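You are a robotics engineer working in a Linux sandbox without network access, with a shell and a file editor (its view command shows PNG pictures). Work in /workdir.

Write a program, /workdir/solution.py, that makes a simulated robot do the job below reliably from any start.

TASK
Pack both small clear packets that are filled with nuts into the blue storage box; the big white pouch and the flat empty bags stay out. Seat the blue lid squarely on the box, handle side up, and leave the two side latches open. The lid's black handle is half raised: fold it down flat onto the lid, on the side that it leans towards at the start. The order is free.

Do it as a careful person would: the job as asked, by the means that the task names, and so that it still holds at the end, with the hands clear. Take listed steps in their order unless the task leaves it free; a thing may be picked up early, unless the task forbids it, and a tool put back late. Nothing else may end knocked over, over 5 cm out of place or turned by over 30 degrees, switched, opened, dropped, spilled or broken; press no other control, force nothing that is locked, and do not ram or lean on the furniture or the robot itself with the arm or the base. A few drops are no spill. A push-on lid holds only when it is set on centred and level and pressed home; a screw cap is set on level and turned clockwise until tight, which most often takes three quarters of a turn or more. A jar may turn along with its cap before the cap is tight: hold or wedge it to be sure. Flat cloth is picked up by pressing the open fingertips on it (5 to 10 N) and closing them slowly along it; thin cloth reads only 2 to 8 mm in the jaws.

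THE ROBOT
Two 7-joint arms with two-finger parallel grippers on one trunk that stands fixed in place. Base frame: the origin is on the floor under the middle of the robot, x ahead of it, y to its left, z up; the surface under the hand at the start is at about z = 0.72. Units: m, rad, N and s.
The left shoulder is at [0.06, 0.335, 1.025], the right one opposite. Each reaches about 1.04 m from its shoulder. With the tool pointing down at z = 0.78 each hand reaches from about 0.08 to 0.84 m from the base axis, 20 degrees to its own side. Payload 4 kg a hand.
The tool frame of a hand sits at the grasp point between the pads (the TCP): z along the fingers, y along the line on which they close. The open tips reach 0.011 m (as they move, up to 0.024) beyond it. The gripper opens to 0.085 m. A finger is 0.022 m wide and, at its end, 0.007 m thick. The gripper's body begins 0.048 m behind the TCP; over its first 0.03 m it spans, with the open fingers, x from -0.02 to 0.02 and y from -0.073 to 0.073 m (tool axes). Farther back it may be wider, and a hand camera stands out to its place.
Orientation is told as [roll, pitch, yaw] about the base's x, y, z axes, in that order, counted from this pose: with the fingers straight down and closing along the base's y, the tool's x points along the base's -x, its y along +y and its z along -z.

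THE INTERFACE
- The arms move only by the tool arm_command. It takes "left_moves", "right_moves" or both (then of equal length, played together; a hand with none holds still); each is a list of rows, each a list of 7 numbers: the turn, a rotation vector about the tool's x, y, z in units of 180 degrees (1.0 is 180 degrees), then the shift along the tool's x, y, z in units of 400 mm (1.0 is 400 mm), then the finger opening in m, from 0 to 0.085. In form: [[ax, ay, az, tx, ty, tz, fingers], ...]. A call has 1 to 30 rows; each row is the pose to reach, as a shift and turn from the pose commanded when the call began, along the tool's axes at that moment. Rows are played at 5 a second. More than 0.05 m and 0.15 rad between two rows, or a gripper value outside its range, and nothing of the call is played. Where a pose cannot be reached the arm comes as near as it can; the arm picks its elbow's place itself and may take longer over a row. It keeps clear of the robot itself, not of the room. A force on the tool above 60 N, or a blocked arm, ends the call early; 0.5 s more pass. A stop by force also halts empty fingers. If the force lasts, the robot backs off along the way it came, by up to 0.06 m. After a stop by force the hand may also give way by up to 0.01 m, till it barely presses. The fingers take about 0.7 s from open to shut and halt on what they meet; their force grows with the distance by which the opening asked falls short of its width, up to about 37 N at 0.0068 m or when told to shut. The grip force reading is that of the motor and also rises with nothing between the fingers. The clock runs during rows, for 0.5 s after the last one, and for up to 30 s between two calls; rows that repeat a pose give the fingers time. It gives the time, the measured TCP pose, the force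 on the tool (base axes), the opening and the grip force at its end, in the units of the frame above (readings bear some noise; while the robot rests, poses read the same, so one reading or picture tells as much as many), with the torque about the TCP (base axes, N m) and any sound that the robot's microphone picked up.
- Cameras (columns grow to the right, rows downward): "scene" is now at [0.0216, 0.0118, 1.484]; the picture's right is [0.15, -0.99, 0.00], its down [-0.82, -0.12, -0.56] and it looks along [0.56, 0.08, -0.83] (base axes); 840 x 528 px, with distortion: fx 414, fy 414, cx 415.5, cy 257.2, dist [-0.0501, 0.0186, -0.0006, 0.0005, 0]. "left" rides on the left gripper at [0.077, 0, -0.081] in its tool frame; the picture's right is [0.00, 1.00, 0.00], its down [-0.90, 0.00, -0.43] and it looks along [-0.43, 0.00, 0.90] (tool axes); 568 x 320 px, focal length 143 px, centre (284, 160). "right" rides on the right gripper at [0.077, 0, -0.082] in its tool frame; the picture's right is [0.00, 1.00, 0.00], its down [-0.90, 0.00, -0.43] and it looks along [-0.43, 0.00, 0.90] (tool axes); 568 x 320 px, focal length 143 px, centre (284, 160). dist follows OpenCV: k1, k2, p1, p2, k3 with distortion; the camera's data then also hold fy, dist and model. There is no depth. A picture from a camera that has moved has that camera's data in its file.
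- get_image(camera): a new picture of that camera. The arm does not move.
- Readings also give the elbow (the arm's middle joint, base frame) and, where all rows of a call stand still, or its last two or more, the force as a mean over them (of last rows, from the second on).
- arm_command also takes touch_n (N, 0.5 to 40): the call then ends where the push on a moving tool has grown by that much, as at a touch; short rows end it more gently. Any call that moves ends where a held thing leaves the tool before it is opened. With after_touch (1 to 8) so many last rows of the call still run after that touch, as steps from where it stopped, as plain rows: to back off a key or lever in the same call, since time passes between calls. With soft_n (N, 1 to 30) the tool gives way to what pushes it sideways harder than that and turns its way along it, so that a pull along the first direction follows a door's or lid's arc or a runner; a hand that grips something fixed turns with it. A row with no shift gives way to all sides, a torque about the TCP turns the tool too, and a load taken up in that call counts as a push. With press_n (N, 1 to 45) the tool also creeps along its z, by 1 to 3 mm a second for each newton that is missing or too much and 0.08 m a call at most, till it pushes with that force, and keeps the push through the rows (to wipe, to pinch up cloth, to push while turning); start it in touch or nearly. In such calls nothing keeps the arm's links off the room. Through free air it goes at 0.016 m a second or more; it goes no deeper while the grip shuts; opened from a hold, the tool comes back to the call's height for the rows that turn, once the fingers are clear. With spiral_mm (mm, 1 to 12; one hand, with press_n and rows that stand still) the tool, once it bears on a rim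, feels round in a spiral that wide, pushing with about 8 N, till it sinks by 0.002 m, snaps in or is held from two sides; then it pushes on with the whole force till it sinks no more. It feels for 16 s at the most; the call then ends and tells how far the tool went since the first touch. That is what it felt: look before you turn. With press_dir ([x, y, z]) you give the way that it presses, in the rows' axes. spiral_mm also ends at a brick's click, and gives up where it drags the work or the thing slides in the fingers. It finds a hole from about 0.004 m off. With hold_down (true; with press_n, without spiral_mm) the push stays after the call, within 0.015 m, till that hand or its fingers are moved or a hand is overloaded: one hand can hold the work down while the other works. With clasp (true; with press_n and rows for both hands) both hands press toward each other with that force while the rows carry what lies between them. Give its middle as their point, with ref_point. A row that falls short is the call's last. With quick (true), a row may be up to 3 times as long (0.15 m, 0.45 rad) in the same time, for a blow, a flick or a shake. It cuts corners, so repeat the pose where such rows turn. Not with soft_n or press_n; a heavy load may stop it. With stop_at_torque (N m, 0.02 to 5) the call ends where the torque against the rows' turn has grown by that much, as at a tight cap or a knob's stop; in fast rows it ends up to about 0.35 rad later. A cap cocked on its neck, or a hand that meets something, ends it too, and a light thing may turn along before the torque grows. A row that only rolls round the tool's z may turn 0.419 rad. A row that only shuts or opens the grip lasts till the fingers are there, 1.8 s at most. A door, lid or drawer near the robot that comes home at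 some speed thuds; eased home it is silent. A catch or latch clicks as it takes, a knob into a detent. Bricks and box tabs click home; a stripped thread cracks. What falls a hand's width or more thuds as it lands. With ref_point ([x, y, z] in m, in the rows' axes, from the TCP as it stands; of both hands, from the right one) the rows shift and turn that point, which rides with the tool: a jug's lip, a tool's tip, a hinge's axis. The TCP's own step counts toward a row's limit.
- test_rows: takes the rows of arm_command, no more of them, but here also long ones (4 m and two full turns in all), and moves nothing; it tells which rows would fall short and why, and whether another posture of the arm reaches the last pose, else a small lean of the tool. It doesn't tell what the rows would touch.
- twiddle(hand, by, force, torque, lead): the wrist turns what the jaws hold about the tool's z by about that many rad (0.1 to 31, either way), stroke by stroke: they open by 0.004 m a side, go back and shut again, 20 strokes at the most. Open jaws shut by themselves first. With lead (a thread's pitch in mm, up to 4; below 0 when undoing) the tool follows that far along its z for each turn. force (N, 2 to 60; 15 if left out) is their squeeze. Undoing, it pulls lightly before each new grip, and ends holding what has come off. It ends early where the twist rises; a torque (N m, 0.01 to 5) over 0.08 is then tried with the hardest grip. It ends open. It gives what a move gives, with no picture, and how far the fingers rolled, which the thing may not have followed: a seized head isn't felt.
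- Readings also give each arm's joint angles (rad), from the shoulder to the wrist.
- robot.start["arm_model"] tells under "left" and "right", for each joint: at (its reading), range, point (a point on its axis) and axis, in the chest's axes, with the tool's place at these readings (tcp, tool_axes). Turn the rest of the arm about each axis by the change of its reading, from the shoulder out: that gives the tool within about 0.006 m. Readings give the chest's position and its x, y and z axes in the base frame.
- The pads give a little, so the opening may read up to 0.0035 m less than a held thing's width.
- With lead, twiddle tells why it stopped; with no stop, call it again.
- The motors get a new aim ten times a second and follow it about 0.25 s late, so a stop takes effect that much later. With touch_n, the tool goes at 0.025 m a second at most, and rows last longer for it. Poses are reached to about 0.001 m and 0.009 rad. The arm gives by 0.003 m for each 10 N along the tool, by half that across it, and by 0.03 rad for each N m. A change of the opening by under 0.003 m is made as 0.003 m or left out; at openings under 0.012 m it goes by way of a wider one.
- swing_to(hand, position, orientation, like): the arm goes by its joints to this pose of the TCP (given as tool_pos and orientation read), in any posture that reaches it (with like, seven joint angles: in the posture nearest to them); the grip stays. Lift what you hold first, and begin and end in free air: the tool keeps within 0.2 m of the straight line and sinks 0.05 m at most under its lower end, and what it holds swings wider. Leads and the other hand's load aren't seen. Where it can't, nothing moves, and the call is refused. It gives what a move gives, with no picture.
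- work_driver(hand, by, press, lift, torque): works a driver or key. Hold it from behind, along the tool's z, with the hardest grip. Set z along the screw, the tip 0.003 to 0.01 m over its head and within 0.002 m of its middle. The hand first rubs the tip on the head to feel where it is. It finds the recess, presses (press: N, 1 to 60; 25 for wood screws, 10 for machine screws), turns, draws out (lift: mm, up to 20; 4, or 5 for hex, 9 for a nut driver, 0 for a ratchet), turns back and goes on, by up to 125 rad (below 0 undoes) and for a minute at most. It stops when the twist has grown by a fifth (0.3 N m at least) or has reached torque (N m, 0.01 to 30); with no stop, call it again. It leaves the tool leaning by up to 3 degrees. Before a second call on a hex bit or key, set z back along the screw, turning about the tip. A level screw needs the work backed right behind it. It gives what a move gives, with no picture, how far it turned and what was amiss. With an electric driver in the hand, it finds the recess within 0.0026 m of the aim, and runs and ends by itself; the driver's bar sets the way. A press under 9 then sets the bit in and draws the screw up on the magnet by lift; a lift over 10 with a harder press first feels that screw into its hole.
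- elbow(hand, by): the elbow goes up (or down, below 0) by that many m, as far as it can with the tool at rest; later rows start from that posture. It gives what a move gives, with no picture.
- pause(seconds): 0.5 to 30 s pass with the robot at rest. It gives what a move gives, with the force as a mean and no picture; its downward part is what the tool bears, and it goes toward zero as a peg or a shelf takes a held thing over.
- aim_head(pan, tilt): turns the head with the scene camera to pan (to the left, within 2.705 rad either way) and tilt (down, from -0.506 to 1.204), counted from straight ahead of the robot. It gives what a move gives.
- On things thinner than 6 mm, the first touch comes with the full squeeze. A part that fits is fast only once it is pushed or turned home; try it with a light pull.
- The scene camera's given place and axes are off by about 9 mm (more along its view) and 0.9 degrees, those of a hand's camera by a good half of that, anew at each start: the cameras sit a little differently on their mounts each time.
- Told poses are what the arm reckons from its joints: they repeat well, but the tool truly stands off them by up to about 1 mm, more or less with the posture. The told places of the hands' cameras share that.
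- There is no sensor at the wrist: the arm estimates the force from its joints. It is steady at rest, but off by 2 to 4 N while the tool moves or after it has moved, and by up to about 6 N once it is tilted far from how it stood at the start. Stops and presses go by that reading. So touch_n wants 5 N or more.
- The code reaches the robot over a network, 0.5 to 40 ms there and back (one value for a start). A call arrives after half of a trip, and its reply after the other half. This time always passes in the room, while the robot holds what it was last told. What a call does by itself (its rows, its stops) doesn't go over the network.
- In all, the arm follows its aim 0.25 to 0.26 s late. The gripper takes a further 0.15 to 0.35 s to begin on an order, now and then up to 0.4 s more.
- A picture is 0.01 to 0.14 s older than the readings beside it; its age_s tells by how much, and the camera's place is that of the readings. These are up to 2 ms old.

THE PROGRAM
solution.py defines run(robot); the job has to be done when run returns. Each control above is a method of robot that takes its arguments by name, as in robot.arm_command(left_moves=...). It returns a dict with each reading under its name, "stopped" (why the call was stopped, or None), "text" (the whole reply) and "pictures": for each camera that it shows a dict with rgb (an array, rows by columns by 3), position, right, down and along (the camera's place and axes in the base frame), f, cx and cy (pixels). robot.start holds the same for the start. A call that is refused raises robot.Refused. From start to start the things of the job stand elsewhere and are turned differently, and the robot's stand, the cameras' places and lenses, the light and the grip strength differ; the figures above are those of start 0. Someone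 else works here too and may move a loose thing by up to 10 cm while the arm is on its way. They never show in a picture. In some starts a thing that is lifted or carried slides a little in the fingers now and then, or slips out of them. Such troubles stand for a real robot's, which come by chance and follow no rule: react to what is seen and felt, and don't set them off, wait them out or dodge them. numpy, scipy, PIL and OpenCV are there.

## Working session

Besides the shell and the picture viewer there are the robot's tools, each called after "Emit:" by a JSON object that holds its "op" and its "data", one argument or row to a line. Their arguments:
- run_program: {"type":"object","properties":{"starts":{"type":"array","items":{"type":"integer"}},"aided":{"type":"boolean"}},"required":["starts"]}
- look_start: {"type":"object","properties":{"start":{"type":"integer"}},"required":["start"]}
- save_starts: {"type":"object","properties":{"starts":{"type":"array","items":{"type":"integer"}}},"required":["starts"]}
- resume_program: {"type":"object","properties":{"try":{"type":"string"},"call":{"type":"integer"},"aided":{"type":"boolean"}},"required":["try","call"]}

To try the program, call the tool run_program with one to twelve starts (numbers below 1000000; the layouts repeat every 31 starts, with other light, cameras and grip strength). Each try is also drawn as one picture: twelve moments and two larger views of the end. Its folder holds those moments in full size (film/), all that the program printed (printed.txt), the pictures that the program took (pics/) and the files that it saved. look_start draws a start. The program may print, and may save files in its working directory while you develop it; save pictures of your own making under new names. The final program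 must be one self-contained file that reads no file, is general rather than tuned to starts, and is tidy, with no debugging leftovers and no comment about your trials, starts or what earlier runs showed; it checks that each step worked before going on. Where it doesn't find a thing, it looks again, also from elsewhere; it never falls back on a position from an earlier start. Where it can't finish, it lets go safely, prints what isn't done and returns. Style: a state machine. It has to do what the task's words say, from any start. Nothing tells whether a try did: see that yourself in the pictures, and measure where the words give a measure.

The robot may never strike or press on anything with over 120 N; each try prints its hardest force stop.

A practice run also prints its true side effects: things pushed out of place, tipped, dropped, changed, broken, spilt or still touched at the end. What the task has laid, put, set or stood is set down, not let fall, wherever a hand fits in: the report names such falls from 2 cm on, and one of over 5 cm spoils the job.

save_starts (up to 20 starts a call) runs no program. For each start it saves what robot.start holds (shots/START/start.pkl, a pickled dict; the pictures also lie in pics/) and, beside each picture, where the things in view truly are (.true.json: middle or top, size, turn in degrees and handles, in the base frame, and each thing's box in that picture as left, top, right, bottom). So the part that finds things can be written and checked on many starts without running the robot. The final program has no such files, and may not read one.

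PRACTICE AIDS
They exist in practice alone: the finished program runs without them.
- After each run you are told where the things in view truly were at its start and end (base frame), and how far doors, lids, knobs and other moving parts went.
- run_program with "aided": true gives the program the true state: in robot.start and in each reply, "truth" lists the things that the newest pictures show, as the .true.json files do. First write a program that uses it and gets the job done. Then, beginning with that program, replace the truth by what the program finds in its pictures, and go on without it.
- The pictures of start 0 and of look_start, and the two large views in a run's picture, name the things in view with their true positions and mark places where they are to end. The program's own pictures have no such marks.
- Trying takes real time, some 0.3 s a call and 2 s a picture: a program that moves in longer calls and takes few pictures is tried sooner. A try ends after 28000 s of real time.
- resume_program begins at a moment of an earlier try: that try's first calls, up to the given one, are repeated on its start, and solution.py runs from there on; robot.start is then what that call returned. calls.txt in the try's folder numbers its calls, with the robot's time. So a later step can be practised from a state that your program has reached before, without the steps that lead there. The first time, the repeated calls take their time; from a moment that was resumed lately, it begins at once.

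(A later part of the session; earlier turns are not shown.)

Emit:
{"op": "run_program", "data": {
  "starts": [94,95,96,97,98,99,100,101,102,103,104,105]
}}

```text
start 94: the program ran to its end; ended at 252 s after 121 calls; force stops 0; side effects: none; picture: runs/044_start94/film.png
truly, at the start (base frame, m): nut packet middle [0.601, 0.139, 0.75], turned -90.0 degrees; storage box middle [0.81, 0.096, 0.78], turned 98.0 degrees; nut packet middle [0.381, -0.014, 0.73], turned 172.0 degrees; storage box lid middle [0.934, -0.209, 0.73], turned 84.0 degrees; storage box handle middle [0.918, -0.207, 0.759], turned to 54.8 degrees (shut 0.0, open 180.0); small zip bag middle [0.53, -0.258, 0.722]; small zip bag middle [0.535, -0.148, 0.722]; small zip bag middle [0.532, -0.368, 0.722]; torn zip bag middle [0.625, -0.258, 0.722]; clear tub middle [0.601, 0.139, 0.747], turned -90.0 degrees; kitchen scale tare button middle [0.624, -0.515, 0.739], slid to -0.0 (shut 0.0, open 0.002)
truly, at the end (base frame, m): storage box middle [0.81, 0.096, 0.78], turned 98.0 degrees; storage box lid middle [0.812, 0.096, 0.843], turned 98.0 degrees; storage box handle middle [0.785, 0.092, 0.849], turned to -0.0 degrees (shut 0.0, open 180.0); flour scoop middle [0.55, -0.63, 0.736], turned -86.0 degrees; kitchen scale tare button middle [0.624, -0.515, 0.739], slid to -0.0 (shut 0.0, open 0.002); small zip bag middle [0.532, -0.368, 0.722]; small zip bag middle [0.522, 0.334, 0.722]; nut pouch middle [0.688, 0.532, 0.736]; bowl middle [0.644, 0.353, 0.756], turned -90.0 degrees; spoon middle [0.646, 0.32, 0.769], turned 94.0 degrees; kitchen scale middle [0.71, -0.46, 0.729], turned -90.0 degrees
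truly, parts that move: storage box handle turns from 0 (shut) to 180 (open) degrees: 54.8 at the start, -0 to 56.8 on the way, -0 at the end; kitchen scale tare button slides from 0 (shut) to 2 (open) mm: -0 at the start, -0 to -0 on the way, -0 at the end; right box latch turns from 0 (shut) to 80 (open) degrees: 80 at the start, 80 to 80 on the way, 80 at the end; left box latch turns from 0 (shut) to 80 (open) degrees: 80 at the start, 80 to 80 on the way, 80 at the end

calls 121 cpu 20

start 95: the program ran to its end; ended at 256 s after 121 calls; force stops 0; side effects: none; picture: runs/044_start95/film.png
truly, at the start (base frame, m): nut packet middle [0.651, 0.189, 0.75], turned -90.0 degrees; storage box middle [0.851, 0.118, 0.78], turned 102.0 degrees; nut packet middle [0.344, 0.201, 0.73], turned -50.0 degrees; storage box lid middle [0.779, -0.163, 0.732], turned 177.0 degrees; storage box handle middle [0.779, -0.179, 0.76], turned to 54.8 degrees (shut 0.0, open 180.0); small zip bag middle [0.58, -0.208, 0.722]; small zip bag middle [0.585, -0.098, 0.722]; small zip bag middle [0.582, -0.318, 0.722]
truly, at the end (base frame, m): storage box middle [0.851, 0.118, 0.78], turned 102.0 degrees; storage box lid middle [0.853, 0.118, 0.843], turned 102.0 degrees; storage box handle middle [0.826, 0.112, 0.849], turned to -0.0 degrees (shut 0.0, open 180.0); flour scoop middle [0.6, -0.58, 0.736], turned -86.0 degrees; small zip bag middle [0.572, 0.384, 0.722]; kitchen scale tare button middle [0.674, -0.465, 0.739], slid to -0.0 (shut 0.0, open 0.002); small zip bag middle [0.582, -0.318, 0.722]; bowl middle [0.694, 0.403, 0.756], turned -90.0 degrees; spoon middle [0.696, 0.37, 0.769], turned 94.0 degrees
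truly, parts that move: storage box handle turns from 0 (shut) to 180 (open) degrees: 54.8 at the start, -0 to 55.3 on the way, -0 at the end; kitchen scale tare button slides from 0 (shut) to 2 (open) mm: -0 at the start, -0 to -0 on the way, -0 at the end; right box latch turns from 0 (shut) to 80 (open) degrees: 80 at the start, 80 to 80 on the way, 80 at the end; left box latch turns from 0 (shut) to 80 (open) degrees: 80 at the start, 80 to 80 on the way, 80 at the end

calls 121 cpu 21

start 96: the program ran to its end; ended at 315 s after 137 calls; force stops 0; side effects: none; picture: runs/044_start96/film.png
truly, at the start (base frame, m): nut packet middle [0.65, 0.139, 0.75], turned -90.0 degrees; storage box middle [0.889, 0.094, 0.78], turned -90.0 degrees; nut packet middle [0.325, 0.156, 0.73], turned -109.0 degrees; storage box lid middle [0.88, -0.201, 0.73], turned 9.0 degrees; storage box handle middle [0.878, -0.185, 0.759], turned to 54.8 degrees (shut 0.0, open 180.0); small zip bag middle [0.585, -0.148, 0.722]; small zip bag middle [0.58, -0.258, 0.722]; small zip bag middle [0.582, -0.368, 0.722]; torn zip bag middle [0.675, -0.258, 0.722]
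truly, at the end (base frame, m): storage box middle [0.896, 0.094, 0.78], turned -90.0 degrees; storage box lid middle [0.898, 0.094, 0.843], turned 90.0 degrees; storage box handle middle [0.871, 0.094, 0.849], turned to -0.0 degrees (shut 0.0, open 180.0); flour scoop middle [0.6, -0.63, 0.736], turned -86.0 degrees; kitchen scale tare button middle [0.674, -0.515, 0.739], slid to -0.0 (shut 0.0, open 0.002); small zip bag middle [0.582, -0.368, 0.722]; small zip bag middle [0.572, 0.334, 0.722]
truly, parts that move: storage box handle turns from 0 (shut) to 180 (open) degrees: 54.8 at the start, -0 to 63.9 on the way, -0 at the end; kitchen scale tare button slides from 0 (shut) to 2 (open) mm: -0 at the start, -0 to -0 on the way, -0 at the end; left box latch turns from 0 (shut) to 80 (open) degrees: 80 at the start, 80 to 80 on the way, 80 at the end; right box latch turns from 0 (shut) to 80 (open) degrees: 80 at the start, 80 to 80 on the way, 80 at the end
CHECK_LID: the left hand did not arrive: it fell short
SWING #111 left [ 0.25  0.8   1.73  1.7   2.35 -1.6  -1.14] -> [-0.71  0.27 -0.05  1.66  0.01  1.21  1.14] None
calls 137 cpu 27

start 97: the program ran to its end; ended at 261 s after 121 calls; force stops 0; side effects: none; picture: runs/044_start97/film.png
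truly, at the start (base frame, m): nut packet middle [0.651, 0.139, 0.75], turned -90.0 degrees; storage box middle [0.87, 0.103, 0.78], turned 180.0 degrees; nut packet middle [0.309, -0.066, 0.73], turned 151.0 degrees; storage box lid middle [0.83, -0.2, 0.731], turned 130.0 degrees; storage box handle middle [0.818, -0.21, 0.76], turned to 54.7 degrees (shut 0.0, open 180.0); right box latch middle [0.736, 0.103, 0.82], turned to 80.0 degrees (shut 0.0, open 80.0); clear tub middle [0.651, 0.139, 0.747], turned -90.0 degrees; small zip bag middle [0.572, 0.334, 0.722]; small zip bag middle [0.585, -0.148, 0.722]; small zip bag middle [0.58, -0.258, 0.722]
truly, at the end (base frame, m): storage box middle [0.87, 0.103, 0.78], turned 180.0 degrees; storage box lid middle [0.871, 0.104, 0.843], turned 180.0 degrees; storage box handle middle [0.87, 0.077, 0.849], turned to -0.0 degrees (shut 0.0, open 180.0); flour scoop middle [0.6, -0.63, 0.736], turned -86.0 degrees; kitchen scale tare button middle [0.674, -0.515, 0.739], slid to -0.0 (shut 0.0, open 0.002); small zip bag middle [0.582, -0.368, 0.722]; small zip bag middle [0.572, 0.334, 0.722]
truly, parts that move: storage box handle turns from 0 (shut) to 180 (open) degrees: 54.7 at the start, -0 to 54.7 on the way, -0 at the end; right box latch turns from 0 (shut) to 80 (open) degrees: 80 at the start, 80 to 80 on the way, 80 at the end; kitchen scale tare button slides from 0 (shut) to 2 (open) mm: -0 at the start, -0 to -0 on the way, -0 at the end; left box latch turns from 0 (shut) to 80 (open) degrees: 80 at the start, 80 to 80 on the way, 80 at the end

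calls 121 cpu 21

start 98: the program ran to its end; ended at 332 s after 139 calls; force stops 0; side effects: none; picture: runs/044_start98/film.png
truly, at the start (base frame, m): nut packet middle [0.651, 0.189, 0.75], turned -90.0 degrees; storage box middle [0.971, 0.128, 0.78], turned 177.0 degrees; nut packet middle [0.425, 0.001, 0.73], turned 106.0 degrees; storage box lid middle [0.98, -0.153, 0.73], turned -9.0 degrees; storage box handle middle [0.983, -0.138, 0.759], turned to 54.8 degrees (shut 0.0, open 180.0); small zip bag middle [0.58, -0.208, 0.722]; clear tub middle [0.651, 0.189, 0.747], turned -90.0 degrees
truly, at the end (base frame, m): storage box middle [0.971, 0.128, 0.78], turned 177.0 degrees; storage box lid middle [0.972, 0.126, 0.843], turned -3.0 degrees; storage box handle middle [0.974, 0.154, 0.849], turned to -0.0 degrees (shut 0.0, open 180.0); flour scoop middle [0.6, -0.58, 0.736], turned -86.0 degrees; small zip bag middle [0.572, 0.384, 0.722]; kitchen scale tare button middle [0.674, -0.465, 0.739], slid to -0.0 (shut 0.0, open 0.002); small zip bag middle [0.582, -0.318, 0.722]; bowl middle [0.694, 0.403, 0.756], turned -90.0 degrees; spoon middle [0.696, 0.37, 0.769], turned 94.0 degrees
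truly, parts that move: storage box handle turns from 0 (shut) to 180 (open) degrees: 54.8 at the start, -0 to 59.8 on the way, -0 at the end; kitchen scale tare button slides from 0 (shut) to 2 (open) mm: -0 at the start, -0 to -0 on the way, -0 at the end; right box latch turns from 0 (shut) to 80 (open) degrees: 80 at the start, 80 to 80 on the way, 80 at the end; left box latch turns from 0 (shut) to 80 (open) degrees: 80 at the start, 80 to 80 on the way, 80 at the end
PICK_PACKET: the packet has moved
SWING #95 right [-1.42  1.06 -1.9   1.63  1.02  1.83  0.12] -> [-0.7   0.27 -0.04  1.66  0.01  1.21  1.14] None
SWING #139 left [-1.5   0.69 -1.46  1.64  0.69  1.44  0.47] -> [-0.69  0.27 -0.03  1.66  0.01  1.21  1.14] None
calls 139 cpu 36

start 99: the program ran to its end; ended at 261 s after 120 calls; force stops 0; side effects: none; picture: runs/044_start99/film.png
truly, at the start (base frame, m): nut packet middle [0.601, 0.139, 0.75], turned -90.0 degrees; storage box middle [0.897, 0.107, 0.78], turned -85.0 degrees; nut packet middle [0.297, 0.194, 0.73], turned -128.0 degrees; storage box lid middle [0.835, -0.193, 0.73], turned -20.0 degrees; storage box handle middle [0.84, -0.178, 0.759], turned to 54.8 degrees (shut 0.0, open 180.0); small zip bag middle [0.535, -0.148, 0.722]; small zip bag middle [0.53, -0.258, 0.722]; torn zip bag middle [0.625, -0.258, 0.722]; small zip bag middle [0.532, -0.368, 0.722]
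truly, at the end (base frame, m): storage box middle [0.898, 0.107, 0.78], turned -85.0 degrees; storage box lid middle [0.901, 0.107, 0.843], turned 95.0 degrees; storage box handle middle [0.874, 0.105, 0.849], turned to -0.0 degrees (shut 0.0, open 180.0); flour scoop middle [0.55, -0.63, 0.736], turned -86.0 degrees; kitchen scale tare button middle [0.624, -0.515, 0.739], slid to -0.0 (shut 0.0, open 0.002); small zip bag middle [0.532, -0.368, 0.722]; small zip bag middle [0.522, 0.334, 0.722]; nut pouch middle [0.688, 0.532, 0.736]; bowl middle [0.644, 0.353, 0.756], turned -90.0 degrees; spoon middle [0.646, 0.32, 0.769], turned 94.0 degrees; kitchen scale middle [0.71, -0.46, 0.729], turned -90.0 degrees
truly, parts that move: storage box handle turns from 0 (shut) to 180 (open) degrees: 54.8 at the start, -0 to 54.8 on the way, -0 at the end; kitchen scale tare button slides from 0 (shut) to 2 (open) mm: -0 at the start, -0 to -0 on the way, -0 at the end; left box latch turns from 0 (shut) to 80 (open) degrees: 80 at the start, 80 to 80 on the way, 80 at the end; right box latch turns from 0 (shut) to 80 (open) degrees: 80 at the start, 80 to 80 on the way, 80 at the end

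calls 120 cpu 23

start 100: the program ran to its end; ended at 255 s after 121 calls; force stops 0; side effects: none; picture: runs/044_start100/film.png
truly, at the start (base frame, m): nut packet middle [0.601, 0.089, 0.75], turned -90.0 degrees; storage box middle [0.751, 0.089, 0.78], turned -90.0 degrees; nut packet middle [0.291, -0.14, 0.73], turned -77.0 degrees; storage box lid middle [0.923, -0.237, 0.73], turned 150.0 degrees; storage box handle middle [0.915, -0.251, 0.759], turned to 54.8 degrees (shut 0.0, open 180.0); small zip bag middle [0.535, -0.198, 0.722]; small zip bag middle [0.53, -0.308, 0.722]; torn zip bag middle [0.625, -0.308, 0.722]; clear tub middle [0.601, 0.089, 0.747], turned -90.0 degrees; small zip bag middle [0.532, -0.418, 0.722]; right box latch middle [0.751, -0.045, 0.82], turned to 80.0 degrees (shut 0.0, open 80.0); small zip bag middle [0.522, 0.284, 0.722]; left box latch middle [0.751, 0.222, 0.82], turned to 80.0 degrees (shut 0.0, open 80.0); spoon middle [0.646, 0.27, 0.769], turned 94.0 degrees; bowl middle [0.644, 0.303, 0.756], turned -90.0 degrees
truly, at the end (base frame, m): storage box middle [0.751, 0.089, 0.78], turned -90.0 degrees; storage box lid middle [0.752, 0.089, 0.843], turned 90.0 degrees; storage box handle middle [0.725, 0.089, 0.849], turned to -0.0 degrees (shut 0.0, open 180.0); flour scoop middle [0.55, -0.68, 0.736], turned -86.0 degrees; small zip bag middle [0.532, -0.418, 0.722]; kitchen scale tare button middle [0.624, -0.565, 0.739], slid to -0.0 (shut 0.0, open 0.002); small zip bag middle [0.53, -0.308, 0.722]; nut pouch middle [0.688, 0.482, 0.736]; small zip bag middle [0.522, 0.284, 0.722]; kitchen scale middle [0.71, -0.51, 0.729], turned -90.0 degrees
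truly, parts that move: storage box handle turns from 0 (shut) to 180 (open) degrees: 54.8 at the start, -0 to 54.8 on the way, -0 at the end; right box latch turns from 0 (shut) to 80 (open) degrees: 80 at the start, 80 to 80 on the way, 80 at the end; left box latch turns from 0 (shut) to 80 (open) degrees: 80 at the start, 80 to 80 on the way, 80 at the end; kitchen scale tare button slides from 0 (shut) to 2 (open) mm: -0 at the start, -0 to -0 on the way, -0 at the end

calls 121 cpu 20

start 101: the program ran to its end; ended at 270 s after 123 calls; force stops 0; side effects: none; picture: runs/044_start101/film.png
truly, at the start (base frame, m): nut packet middle [0.601, 0.139, 0.75], turned -90.0 degrees; storage box middle [0.751, 0.139, 0.78], turned -90.0 degrees; nut packet middle [0.3, -0.09, 0.73], turned -2.0 degrees; storage box lid middle [0.772, -0.189, 0.732], turned -165.0 degrees; storage box handle middle [0.776, -0.204, 0.76], turned to 54.9 degrees (shut 0.0, open 180.0); small zip bag middle [0.53, -0.258, 0.722]; small zip bag middle [0.535, -0.148, 0.722]; small zip bag middle [0.532, -0.368, 0.722]; torn zip bag middle [0.625, -0.258, 0.722]; kitchen scale tare button middle [0.624, -0.515, 0.739], slid to -0.0 (shut 0.0, open 0.002)
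truly, at the end (base frame, m): storage box middle [0.751, 0.139, 0.78], turned -90.0 degrees; storage box lid middle [0.751, 0.138, 0.843], turned 90.0 degrees; storage box handle middle [0.724, 0.138, 0.849], turned to -0.0 degrees (shut 0.0, open 180.0); flour scoop middle [0.55, -0.63, 0.736], turned -86.0 degrees; kitchen scale tare button middle [0.624, -0.515, 0.739], slid to -0.0 (shut 0.0, open 0.002); small zip bag middle [0.532, -0.368, 0.722]; small zip bag middle [0.522, 0.334, 0.722]; nut pouch middle [0.688, 0.532, 0.736]; bowl middle [0.644, 0.353, 0.756], turned -90.0 degrees; spoon middle [0.646, 0.32, 0.769], turned 94.0 degrees; kitchen scale middle [0.71, -0.46, 0.729], turned -90.0 degrees
truly, parts that move: storage box handle turns from 0 (shut) to 180 (open) degrees: 54.9 at the start, -0 to 54.9 on the way, -0 at the end; kitchen scale tare button slides from 0 (shut) to 2 (open) mm: -0 at the start, -0 to -0 on the way, -0 at the end; left box latch turns from 0 (shut) to 80 (open) degrees: 80 at the start, 80 to 80 on the way, 80 at the end; right box latch turns from 0 (shut) to 80 (open) degrees: 80 at the start, 80 to 80 on the way, 80 at the end
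SWING #83 right [-1.37  0.44 -1.03  1.64  0.4   1.28  0.76] -> [-0.68  0.27 -0.02  1.66  0.    1.21  1.16] None
calls 123 cpu 20

start 102: the program ran to its end; ended at 304 s after 135 calls; force stops 0; side effects: none; picture: runs/044_start102/film.png
truly, at the start (base frame, m): nut packet middle [0.6, 0.139, 0.75], turned -90.0 degrees; storage box middle [0.892, 0.115, 0.78], turned 169.0 degrees; nut packet middle [0.413, -0.146, 0.73], turned -14.0 degrees; storage box lid middle [0.745, -0.198, 0.732], turned 62.0 degrees; storage box handle middle [0.731, -0.19, 0.76], turned to 54.7 degrees (shut 0.0, open 180.0); small zip bag middle [0.535, -0.148, 0.722]; small zip bag middle [0.53, -0.258, 0.722]; clear tub middle [0.6, 0.139, 0.747], turned -90.0 degrees; small zip bag middle [0.522, 0.334, 0.722]; small zip bag middle [0.532, -0.368, 0.722]; torn zip bag middle [0.625, -0.257, 0.722]; right box latch middle [0.761, 0.141, 0.82], turned to 80.0 degrees (shut 0.0, open 80.0); spoon middle [0.645, 0.321, 0.769], turned 94.0 degrees; bowl middle [0.644, 0.353, 0.756], turned -90.0 degrees
truly, at the end (base frame, m): storage box middle [0.892, 0.115, 0.78], turned 169.0 degrees; storage box lid middle [0.893, 0.113, 0.843], turned -11.0 degrees; storage box handle middle [0.898, 0.14, 0.849], turned to -0.0 degrees (shut 0.0, open 180.0); flour scoop middle [0.55, -0.63, 0.736], turned -86.0 degrees; kitchen scale tare button middle [0.624, -0.515, 0.739], slid to -0.0 (shut 0.0, open 0.002); small zip bag middle [0.532, -0.368, 0.722]; small zip bag middle [0.522, 0.334, 0.722]; nut pouch middle [0.688, 0.532, 0.736]; bowl middle [0.644, 0.353, 0.756], turned -90.0 degrees; spoon middle [0.645, 0.321, 0.769], turned 94.0 degrees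; kitchen scale middle [0.71, -0.46, 0.729], turned -90.0 degrees
truly, parts that move: storage box handle turns from 0 (shut) to 180 (open) degrees: 54.7 at the start, -0 to 54.7 on the way, -0 at the end; right box latch turns from 0 (shut) to 80 (open) degrees: 80 at the start, 80 to 80 on the way, 80 at the end; kitchen scale tare button slides from 0 (shut) to 2 (open) mm: -0 at the start, -0 to -0 on the way, -0 at the end; left box latch turns from 0 (shut) to 80 (open) degrees: 80 at the start, 80 to 80 on the way, 80 at the end
PICK_PACKET: the packet has moved
calls 135 cpu 27

start 103: the program ran to its end; ended at 323 s after 145 calls; force stops 0; side effects: none; picture: runs/044_start103/film.png
truly, at the start (base frame, m): nut packet middle [0.65, 0.139, 0.75], turned -90.0 degrees; storage box middle [0.801, 0.139, 0.78], turned -90.0 degrees; nut packet middle [0.371, 0.158, 0.73], turned -39.0 degrees; storage box lid middle [0.98, -0.139, 0.73], turned -164.0 degrees; storage box handle middle [0.984, -0.154, 0.759], turned to 54.8 degrees (shut 0.0, open 180.0); clear tub middle [0.65, 0.139, 0.747], turned -90.0 degrees
truly, at the end (base frame, m): storage box middle [0.801, 0.139, 0.78], turned -90.0 degrees; storage box lid middle [0.804, 0.139, 0.843], turned 90.0 degrees; storage box handle middle [0.776, 0.139, 0.849], turned to -0.0 degrees (shut 0.0, open 180.0); flour scoop middle [0.6, -0.63, 0.736], turned -86.0 degrees; kitchen scale tare button middle [0.674, -0.515, 0.739], slid to -0.0 (shut 0.0, open 0.002); small zip bag middle [0.582, -0.368, 0.722]; small zip bag middle [0.572, 0.334, 0.722]
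truly, parts that move: storage box handle turns from 0 (shut) to 180 (open) degrees: 54.8 at the start, -0 to 64 on the way, -0 at the end; kitchen scale tare button slides from 0 (shut) to 2 (open) mm: -0 at the start, -0 to -0 on the way, -0 at the end; left box latch turns from 0 (shut) to 80 (open) degrees: 80 at the start, 80 to 80 on the way, 80 at the end; right box latch turns from 0 (shut) to 80 (open) degrees: 80 at the start, 80 to 80 on the way, 80 at the end
CHECK_BOX: no packet is to be seen in the box
calls 145 cpu 36

start 104: the program ran to its end; ended at 273 s after 124 calls; force stops 0; side effects: none; picture: runs/044_start104/film.png
truly, at the start (base frame, m): nut packet middle [0.651, 0.139, 0.75], turned -90.0 degrees; storage box middle [0.801, 0.139, 0.78], turned -90.0 degrees; nut packet middle [0.294, 0.253, 0.73], turned 178.0 degrees; storage box lid middle [0.881, -0.192, 0.73], turned 86.0 degrees; storage box handle middle [0.865, -0.191, 0.759], turned to 54.8 degrees (shut 0.0, open 180.0); clear tub middle [0.651, 0.139, 0.747], turned -90.0 degrees
truly, at the end (base frame, m): storage box middle [0.801, 0.139, 0.78], turned -90.0 degrees; storage box lid middle [0.804, 0.139, 0.843], turned 90.0 degrees; storage box handle middle [0.776, 0.139, 0.849], turned to -0.0 degrees (shut 0.0, open 180.0); flour scoop middle [0.6, -0.63, 0.736], turned -86.0 degrees; kitchen scale tare button middle [0.674, -0.515, 0.739], slid to -0.0 (shut 0.0, open 0.002); small zip bag middle [0.582, -0.368, 0.722]; small zip bag middle [0.572, 0.334, 0.722]
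truly, parts that move: storage box handle turns from 0 (shut) to 180 (open) degrees: 54.8 at the start, -0 to 54.8 on the way, -0 at the end; kitchen scale tare button slides from 0 (shut) to 2 (open) mm: -0 at the start, -0 to -0 on the way, -0 at the end; left box latch turns from 0 (shut) to 80 (open) degrees: 80 at the start, 80 to 80 on the way, 80 at the end; right box latch turns from 0 (shut) to 80 (open) degrees: 80 at the start, 80 to 80 on the way, 80 at the end
SWING #124 left [-1.36  0.43 -1.    1.64  0.38  1.28  0.77] -> [-0.69  0.27 -0.02  1.66  0.    1.21  1.15] None
calls 124 cpu 22

start 105: the program ran to its end; ended at 208 s after 100 calls; force stops 0; side effects: none; picture: runs/044_start105/film.png
truly, at the start (base frame, m): nut packet middle [0.601, 0.089, 0.75], turned -90.0 degrees; storage box middle [0.751, 0.089, 0.78], turned -90.0 degrees; nut packet middle [0.331, -0.061, 0.73], turned -179.0 degrees; storage box lid middle [0.798, -0.207, 0.73], turned 26.0 degrees; storage box handle middle [0.791, -0.193, 0.759], turned to 54.8 degrees (shut 0.0, open 180.0); small zip bag middle [0.53, -0.308, 0.722]; small zip bag middle [0.535, -0.198, 0.722]; small zip bag middle [0.532, -0.418, 0.722]; torn zip bag middle [0.625, -0.308, 0.722]; clear tub middle [0.601, 0.089, 0.747], turned -90.0 degrees; small zip bag middle [0.522, 0.284, 0.722]; left box latch middle [0.751, 0.222, 0.82], turned to 80.0 degrees (shut 0.0, open 80.0); right box latch middle [0.751, -0.045, 0.82], turned to 80.0 degrees (shut 0.0, open 80.0); spoon middle [0.646, 0.27, 0.769], turned 94.0 degrees; bowl middle [0.644, 0.303, 0.756], turned -90.0 degrees
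truly, at the end (base frame, m): storage box middle [0.751, 0.089, 0.78], turned -90.0 degrees; storage box lid middle [0.753, 0.087, 0.843], turned 90.0 degrees; storage box handle middle [0.725, 0.087, 0.849], turned to -0.0 degrees (shut 0.0, open 180.0); flour scoop middle [0.55, -0.68, 0.736], turned -86.0 degrees; small zip bag middle [0.532, -0.418, 0.722]; kitchen scale tare button middle [0.624, -0.565, 0.739], slid to -0.0 (shut 0.0, open 0.002); small zip bag middle [0.53, -0.308, 0.722]; nut pouch middle [0.688, 0.482, 0.736]; small zip bag middle [0.522, 0.284, 0.722]; kitchen scale middle [0.71, -0.51, 0.729], turned -90.0 degrees
truly, parts that move: storage box handle turns from 0 (shut) to 180 (open) degrees: 54.8 at the start, -0 to 54.8 on the way, -0 at the end; left box latch turns from 0 (shut) to 80 (open) degrees: 80 at the start, 80 to 80 on the way, 80 at the end; right box latch turns from 0 (shut) to 80 (open) degrees: 80 at the start, 80 to 80 on the way, 80 at the end; kitchen scale tare button slides from 0 (shut) to 2 (open) mm: -0 at the start, -0 to -0 on the way, -0 at the end

calls 100 cpu 17
```

```bash
cd /workdir && F='grep -v -E "lid sup 0\.[0-5]"'; echo 103; sed -n '/PICK_PACKET/,/PICK_LID/p' runs/044_start103/log.txt | cut -c1-170 | head -90; echo 96; sed -n '/SEAT_LID/,$p' runs/044_start96/log.txt | grep -v -E "(scene|left|right) lid sup" | cut -c1-250
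```

```text
103
#10 t=28 PICK_PACKET handle 55/None []
   #10 find_tub ('(0.650 0.140 0.7200 y90.0 t0.0)', 0.69)
   #11 JOINTS left [ 0.67  0.73  0.36  1.84  0.3   0.04 -0.75] elbow [0.28 0.16 1.34] (0.649 0.141 0.8307 y-0.6 t35.1) []
   #12 find_packets [('(0.650 0.138 0.7450 y0.0 t0.0)', 0.75)]
   #16 left (0.640 0.139 0.7649 y179.8 t9.9) F=[ 0.9 -1.4  1.8] w=0.0764 g=0.2 stop=
   #17 find_packets [('(0.646 0.140 0.7450 y0.0 t0.0)', 0.54)]
   #18 left (0.643 0.137 0.7403 y-179.7 t9.8) F=[-0.9 -0.4  1.6] w=0.0764 g=0.4 stop=in row 7 (left hand): TOUCH; the commanded pose now lies on the row's line, as far al
   #20 left (0.638 0.139 0.7533 y179.7 t10.4) F=[ 1.  -0.8  1.1] w=0.0048 g=28.6 stop=
   #21 left (0.638 0.139 0.7927 y179.6 t10.4) F=[ 1.6 -0.8 -1. ] w=0.0044 g=28.8 stop=
   #22 left (0.638 0.140 0.9497 y179.6 t10.4) F=[ 0.5  0.5 -0.7] w=0.0044 g=29.1 stop=
   release fall 0.000 (0.786 0.159 0.7555 y0.2 t5.0) held [-0.0068  0.      0.02  ]
#22 t=60 PACK_PACKET handle 55/None []
   #23 left (0.756 0.159 0.9527 y-29.1 t9.9) F=[-0.5 -0.3  0.4] w=0.0044 g=29.2 stop=
   #24 left box sup 0.82 (0.801 0.139 0.7203 y90.1 t0.0) 
   #25 left (0.764 0.165 0.9202 y0.3 t5.0) F=[-0.3  0.9 -0.6] w=0.0044 g=28.8 stop=
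   #26 left (0.784 0.159 0.7752 y0.3 t5.1) F=[-0.6  0.4  0.8] w=0.0044 g=28.5 stop=
   #27 left (0.787 0.160 0.7579 y0.3 t5.1) F=[0.1 0.7 2.9] w=0.0044 g=28.2 stop=
   #30 left (0.787 0.159 0.7986 y0.4 t5.0) F=[ 0.4 -0.7 -0.1] w=0.0000 g=25.1 stop=
#32 t=84 CHECK_BOX handle 55/None []
   #34 left box sup 0.91 (0.801 0.139 0.7203 y90.1 t0.0) 
   #34 nuts_in_box 0.007
CHECK_BOX: no packet is to be seen in the box
#34 t=87 RECOVER handle 55/None []
#34 t=87 SURVEY handle 55/None []
   #36 scene lid sup 1.00 (0.980 -0.142 0.7199 y-163.8 t0.3) 
   #36 scene box sup 0.93 (0.801 0.139 0.7204 y90.1 t0.0) 
   #36 find_packets [('(0.364 0.158 0.7400 y52.5 t0.0)', 0.98), ('(0.818 0.486 0.7400 y150.0 t0.0)', 0.35)]
#36 t=91 MEASURE_BOX handle 55/None []
   #38 left box sup 0.85 (0.802 0.139 0.7204 y90.1 t0.0) 
   #40 left box sup 0.87 (0.802 0.139 0.7204 y90.1 t0.0) 
   #40 scene box sup 0.93 (0.802 0.139 0.7204 y90.0 t0.0) 
#40 t=102 SURVEY handle 55/None []
   #42 scene lid sup 1.00 (0.980 -0.142 0.7199 y-163.8 t0.3) 
   #42 scene box sup 0.93 (0.802 0.139 0.7204 y90.0 t0.0) 
   #42 find_packets [('(0.366 0.158 0.7400 y52.5 t0.0)', 0.98), ('(0.818 0.486 0.7400 y150.0 t0.0)', 0.36)]
#42 t=106 PICK_PACKET handle 55/None []
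   #42 find_tub ('(0.594 -0.006 0.7200 y90.0 t0.0)', 0.47)
   #44 find_packets [('(0.372 0.160 0.7300 y52.5 t0.0)', 0.95)]
   #47 left (0.369 0.155 0.7632 y-127.7 t0.2) F=[ 1.2 -0.2  2.1] w=0.0764 g=0.1 stop=
   #48 find_packets [('(0.372 0.160 0.7300 y52.5 t0.0)', 0.86)]
   #49 left (0.369 0.155 0.7344 y-127.2 t0.1) F=[-0.6 -0.4  3.8] w=0.0764 g=0.2 stop=in row 7 (left hand): TOUCH; the commanded pose now lies on the row's line, as far al
   #51 left (0.368 0.155 0.7476 y-127.7 t0.1) F=[ 0.3 -0.3 -0.1] w=0.0048 g=20.5 stop=
   #52 left (0.368 0.155 0.7875 y-127.7 t0.1) F=[-1.1 -1.1 -1.5] w=0.0048 g=21.3 stop=
   #53 left (0.367 0.155 0.9501 y-127.8 t0.1) F=[-0.5 -0.1  0.2] w=0.0048 g=22.0 stop=
   release fall 0.000 (0.813 0.138 0.7530 y-44.8 t15.0) held [-0.006 -0.     0.017]
#53 t=130 PACK_PACKET handle 55/None []
   #54 left (0.756 0.160 0.9533 y-29.2 t10.0) F=[-1.3 -0.6 -1.1] w=0.0048 g=20.6 stop=
   #55 left box sup 0.80 (0.802 0.139 0.7204 y90.0 t0.0) 
   #56 left (0.804 0.139 0.9202 y-44.6 t15.0) F=[ 0.9 -1.3  1.4] w=0.0048 g=20.9 stop=
   #57 left (0.812 0.138 0.7733 y-45.0 t15.0) F=[ 1.  -0.3  2.5] w=0.0044 g=20.9 stop=
   #58 left (0.812 0.139 0.7541 y-45.0 t15.0) F=[ 1.1 -0.9  4.7] w=0.0048 g=20.9 stop=
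   #61 left (0.813 0.139 0.7945 y-45.1 t15.2) F=[-0.1 -0.6  0.4] w=0.0000 g=24.6 stop=
#63 t=152 CHECK_BOX handle 55/None []
   #65 left box sup 0.91 (0.802 0.139 0.7204 y90.0 t0.0) 
   #65 nuts_in_box 0.023
#65 t=154 SURVEY handle 55/None []
   #67 scene lid sup 1.00 (0.980 -0.142 0.7199 y-163.8 t0.3) 
   #67 scene box sup 0.93 (0.802 0.139 0.7204 y90.1 t0.0) 
   #67 find_packets [('(0.818 0.486 0.7400 y150.0 t0.0)', 0.35)]
   #69 find_packets [('(0.816 0.484 0.7400 y150.0 t0.0)', 0.3)]
   #71 find_packets [('(0.798 0.494 0.7400 y135.0 t0.0)', 0.3)]
   #74 find_packets [('(0.280 0.300 0.7400 y165.0 t0.0)', 0.52)]
   #76 find_packets [('(0.796 0.140 0.7400 y172.5 t0.0)', 0.72)]
#77 t=191 CHECK_BOX handle 55/None []
   #79 left box sup 0.91 (0.802 0.139 0.7204 y90.1 t0.0) 
   #79 nuts_in_box 0.038
#79 t=196 SURVEY handle 55/None []
   #81 scene lid sup 1.00 (0.980 -0.142 0.7199 y-163.8 t0.3) 
   #81 scene box sup 0.93 (0.802 0.139 0.7204 y90.1 t0.0) 
   #81 find_packets [('(0.818 0.486 0.7400 y150.0 t0.0)', 0.35)]
#81 t=200 PICK_LID handle 55/None []
96
#94 t=216 SEAT_LID handle 61/None []
   #95 left (0.868 0.095 0.9559 y-98.0 t33.8) F=[ 0.1 -2.4 -2.9] w=0.0092 g=28.8 stop=
   #95 JOINTS left [ 0.44  1.1   0.85  0.64  2.08 -1.09 -1.4 ] elbow [0.4  0.18 1.21] (0.868 0.095 0.9559 y-98.0 t33.8) []
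   #98 left (0.868 0.096 0.9056 y-98.2 t32.5) F=[ 2.5 -1.7 -1.3] w=0.0092 g=29.0 stop=
   #98 JOINTS left [ 0.44  1.15  0.83  0.68  2.05 -1.04 -1.34] elbow [0.41 0.17 1.19] (0.868 0.096 0.9056 y-98.2 t32.5) []
   #101 left (0.868 0.096 0.8880 y-97.9 t33.3) F=[ 2.7 -1.8  0. ] w=0.0092 g=28.8 stop=
   #101 JOINTS left [ 0.46  1.15  0.82  0.74  2.03 -0.98 -1.3 ] elbow [0.41 0.17 1.19] (0.868 0.096 0.8880 y-97.9 t33.3) []
   #104 JOINTS left [ 0.46  1.15  0.81  0.75  2.03 -0.98 -1.3 ] elbow [0.41 0.17 1.19] (0.868 0.095 0.8873 y-97.8 t33.3) []
   #105 JOINTS left [ 0.49  1.05  0.82  0.87  2.04 -1.   -1.24] elbow [0.39 0.16 1.23] (0.844 0.110 0.9285 y-97.8 t33.3) []
#105 t=230 CHECK_LID handle 61/None []
   #106 JOINTS left [ 0.45  1.1   0.94  0.58  2.2  -1.25 -1.44] elbow [0.4  0.17 1.21] (0.843 0.138 0.9555 y-97.0 t24.9) []
   #108 JOINTS left [ 0.59  1.24  1.58  0.63  1.63 -1.47 -3.06] elbow [0.4  0.12 1.16] (0.818 0.105 0.9501 y0.2 t23.0) ['w 15 (row 15: joint 7 at its end (1 is at the shoulder); short by 0.003 m and 0.122 rad)']
   #109 JOINTS left [ 0.59  1.24  1.58  0.64  1.63 -1.47 -3.06] elbow [0.4  0.12 1.16] (0.817 0.105 0.9501 y0.2 t23.0) ['w 2 (row 2: joint 7 at its end (1 is at the shoulder); short by 0.003 m and 0.122 rad)']
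CHECK_LID: the left hand did not arrive: it fell short
#109 t=236 RECOVER handle 61/None []
#109 t=236 SURVEY handle 61/None []
   #110 JOINTS left [ 0.25  0.8   1.73  1.7   2.35 -1.6  -1.14] elbow [0.36 0.27 1.31] (0.378 0.579 1.0077 y-27.2 t0.5) []
SWING #111 left [ 0.25  0.8   1.73  1.7   2.35 -1.6  -1.14] -> [-0.71  0.27 -0.05  1.66  0.01  1.21  1.14] None
   #112 find_packets [('(0.816 0.486 0.7400 y150.0 t0.0)', 0.3)]
#112 t=257 CHECK_LID handle 61/None []
#116 t=270 FOLD_HANDLE handle 65/None []
   #117 left (0.815 0.100 0.9496 y14.7 t22.6) F=[ 1.5 -2.3  1.1] w=0.0000 g=21.2 stop=
   #118 left (0.867 0.096 0.9324 y-16.9 t27.6) F=[ 2.8 -2.4 -1. ] w=0.0000 g=20.5 stop=
   #119 left (0.846 0.096 0.8732 y-16.9 t27.6) F=[ 1.6 -3.2 -1.1] w=0.0000 g=20.7 stop=
   #120 left (0.845 0.096 0.9135 y-16.9 t27.6) F=[ 2.9 -3.1  1.7] w=0.0000 g=20.8 stop=
#120 t=281 CHECK_LID handle 65/None []
#126 t=290 FOLD_HANDLE handle 9/None []
   #127 left (0.823 0.099 0.9501 y15.0 t22.6) F=[ 0.5 -3.2 -0.8] w=0.0000 g=21.0 stop=
   #128 left (0.854 0.095 0.9044 y-17.0 t25.0) F=[ 1.7 -3.5 -1. ] w=0.0000 g=21.3 stop=
   #129 left (0.855 0.095 0.8760 y-17.0 t25.5) F=[ 0.3 -2.7  5.6] w=0.0000 g=21.5 stop=
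   #130 left (0.854 0.096 0.9091 y-17.0 t25.0) F=[ 1.6 -3.9 -0.5] w=0.0000 g=20.9 stop=
#130 t=300 CHECK_LID handle 9/None []
```

```bash
cd /workdir && for s in 98 102; do echo $s; grep -B12 -A22 "has moved" runs/044_start$s/log.txt | grep -E "find_packets|PICK_|moved" | cut -c1-170; done; cat > dev/boxes.py <<'E'
import sys,re,glob,cv2,numpy as np
run=sys.argv[1]; ims=[]
for d in sorted(glob.glob(f'/workdir/runs/{run}_start*'),key=lambda d:int(d.split('start')[1])):
    calls=[l for l in open(d+'/calls.txt')]
    pics=[p for p in sorted(glob.glob(d+'/pics/*.png')) if not p.split('/')[-1].startswith('000')]
    try:
        n=int(re.findall(r'#(\d+) nuts_in_box',open(d+'/log.txt').read())[-1])
        k=sum('get_image' in l for l in calls if re.match(r'\s*(\d+)',l) and int(re.match(r'\s*(\d+)',l)[1])<=n)
        f=pics[k-1]
    except Exception as e:
        print(d,e); continue
    im=cv2.imread(f); im=(255*(im/255.)**0.7).astype(np.uint8)[20:260,134:434]; im=cv2.resize(im,None,fx=1.5,fy=1.5,interpolation=cv2.INTER_CUBIC)
    cv2.putText(im,d.split('start')[1]+' '+f.split('/')[-1],(5,20),0,0.6,(0,255,255),2); ims.append(im)
while len(ims)%4: ims.append(ims[0]*0)
cv2.imwrite('/tmp/boxes.png',np.vstack([np.hstack(ims[i:i+4]) for i in range(0,len(ims),4)]))
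E
head -5 runs/044_start94/calls.txt | cut -c1-150; python dev/boxes.py 044
```

```text
98
   #35 find_packets [('(0.420 0.002 0.7400 y15.0 t0.0)', 0.97), ('(1.036 0.100 0.7400 y157.5 t0.0)', 0.61), ('(0.818 0.534 0.7400 y150.0 t0.0)', 0.33)]
#35 t=94 PICK_PACKET handle 55/None []
   #37 find_packets [('(0.426 0.000 0.7300 y15.0 t0.0)', 0.84)]
   #41 find_packets [('(0.466 -0.060 0.7300 y15.0 t0.0)', 0.78)]
PICK_PACKET: the packet has moved
   #43 find_packets [('(0.460 -0.056 0.7400 y15.0 t0.0)', 0.98), ('(1.036 0.100 0.7400 y157.5 t0.0)', 0.64), ('(0.816 0.534 0.7400 y150.0 t0.0)', 0.34)]
   #49 find_packets [('(0.462 -0.056 0.7400 y15.0 t0.0)', 0.98), ('(1.036 0.100 0.7400 y157.5 t0.0)', 0.63), ('(0.818 0.534 0.7400 y150.0 t0.0)', 0.35)]
#49 t=132 PICK_PACKET handle 55/None []
   #51 find_packets [('(0.466 -0.056 0.7300 y15.0 t0.0)', 0.82)]
   #55 find_packets [('(0.468 -0.058 0.7300 y15.0 t0.0)', 0.84)]
102
   #36 find_packets [('(0.408 -0.142 0.7400 y75.0 t0.0)', 0.99), ('(0.748 0.490 0.7400 y150.0 t0.0)', 0.33)]
#36 t=94 PICK_PACKET handle 55/None []
   #38 find_packets [('(0.414 -0.146 0.7300 y75.0 t0.0)', 0.96)]
   #42 find_packets [('(0.324 -0.164 0.7300 y75.0 t0.0)', 0.92)]
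PICK_PACKET: the packet has moved
   #44 find_packets [('(0.318 -0.160 0.7400 y75.0 t0.0)', 0.98), ('(0.768 0.486 0.7400 y150.0 t0.0)', 0.33)]
   #50 find_packets [('(0.320 -0.160 0.7400 y75.0 t0.0)', 0.97), ('(0.768 0.488 0.7400 y150.0 t0.0)', 0.34)]
#50 t=132 PICK_PACKET handle 55/None []
   #52 find_packets [('(0.324 -0.164 0.7300 y75.0 t0.0)', 0.96)]
   #56 find_packets [('(0.324 -0.164 0.7300 y75.0 t0.0)', 0.92)]
1 1.1 s aim_head
2 6.2 s arm_command
3 11.3 s arm_command
4 11.4 s get_image
5 19.4 s arm_command
```

View /tmp/boxes.png

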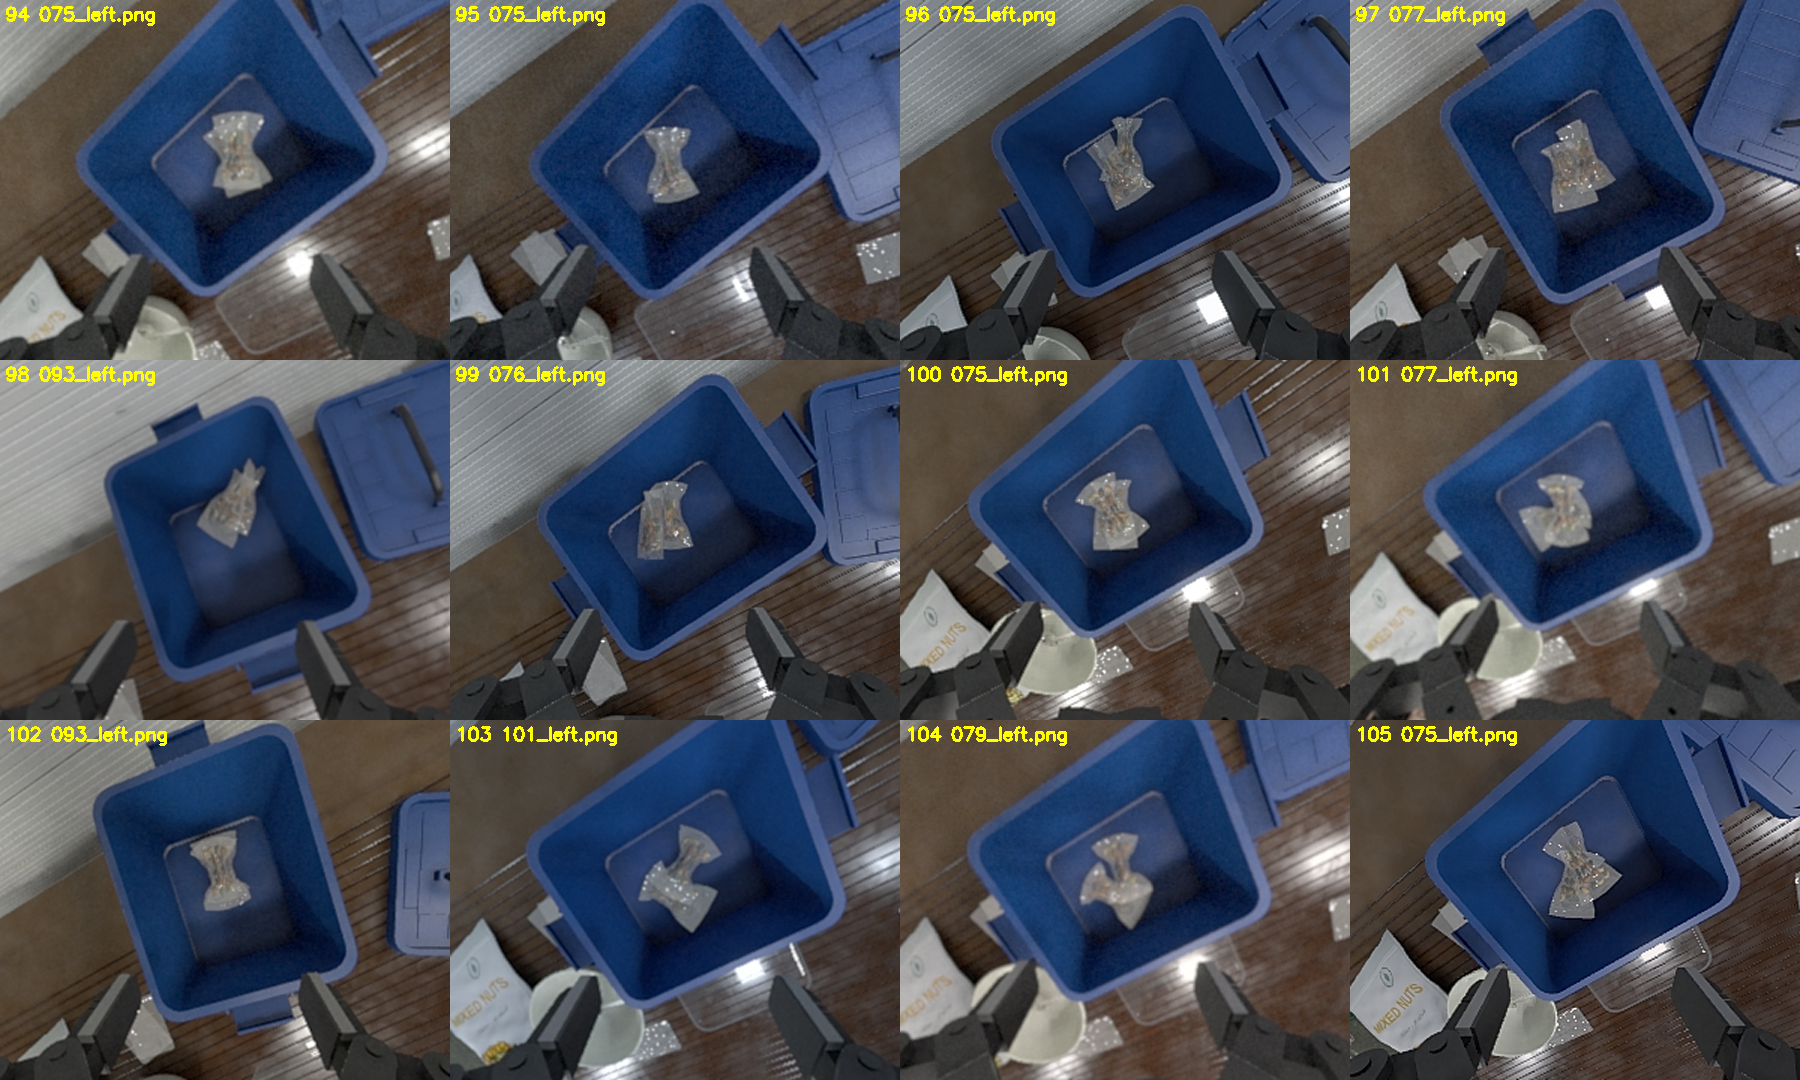

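```bash
cd /workdir && grep -h nuts_in_box runs/0{37,38,41,42,44}_start*/log.txt | awk '{print $3}' | sort -n | tr '\n' ' '; echo; grep -H nuts_in_box runs/0{37,38,41,42,44}_start*/log.txt | awk '$4<0.05{print $1,$2,$4}'
```

```text
0.007 0.008 0.014 0.022 0.023 0.024 0.026 0.028 0.028 0.03 0.031 0.032 0.033 0.033 0.035 0.035 0.036 0.036 0.036 0.036 0.038 0.038 0.039 0.039 0.04 0.046 0.048 0.048 0.051 0.051 0.051 0.052 0.053 0.055 0.055 0.056 0.057 0.058 0.058 0.061 0.063 0.063 0.063 0.064 0.065 0.066 0.066 0.067 0.067 0.068 0.069 0.069 0.072 0.072 0.072 0.073 0.074 0.077 0.077 0.079 0.085 0.088 0.089 0.09 0.091 0.092 0.092 0.093 0.093 0.093 0.094 0.094 0.094 0.096 0.098 0.098 0.1 0.104 0.104 0.105 0.105 0.106 0.109 0.109 0.109 0.111 0.114 0.114 0.117 0.117 0.119 0.12 0.122 0.123 0.124 0.125 0.126 0.128 0.129 0.132 0.133 0.133 0.136 0.136 0.142 0.142 0.144 0.154 0.16 0.162 0.163 0.163 0.175 0.18 0.183 0.186 0.187 0.187 0.189 0.19 0.199 0.221 
runs/037_start54/log.txt: #32 0.038
runs/037_start57/log.txt: #31 0.036
runs/038_start60/log.txt: #32 0.048
runs/038_start62/log.txt: #31 0.036
runs/038_start63/log.txt: #31 0.035
runs/038_start67/log.txt: #31 0.014
runs/041_start71/log.txt: #34 0.032
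runs/041_start72/log.txt: #34 0.028
runs/041_start74/log.txt: #33 0.048
runs/041_start77/log.txt: #34 0.008
runs/041_start77/log.txt: #60 0.028
runs/041_start77/log.txt: #74 0.036
runs/041_start78/log.txt: #34 0.04
runs/041_start78/log.txt: #58 0.039
runs/041_start81/log.txt: #34 0.039
runs/042_start82/log.txt: #33 0.03
runs/042_start83/log.txt: #34 0.022
runs/042_start85/log.txt: #34 0.033
runs/042_start87/log.txt: #34 0.035
runs/042_start89/log.txt: #34 0.024
runs/042_start91/log.txt: #34 0.031
runs/044_start101/log.txt: #34 0.026
runs/044_start102/log.txt: #34 0.033
runs/044_start103/log.txt: #34 0.007
runs/044_start103/log.txt: #65 0.023
runs/044_start103/log.txt: #79 0.038
runs/044_start105/log.txt: #33 0.036
runs/044_start95/log.txt: #33 0.046
```

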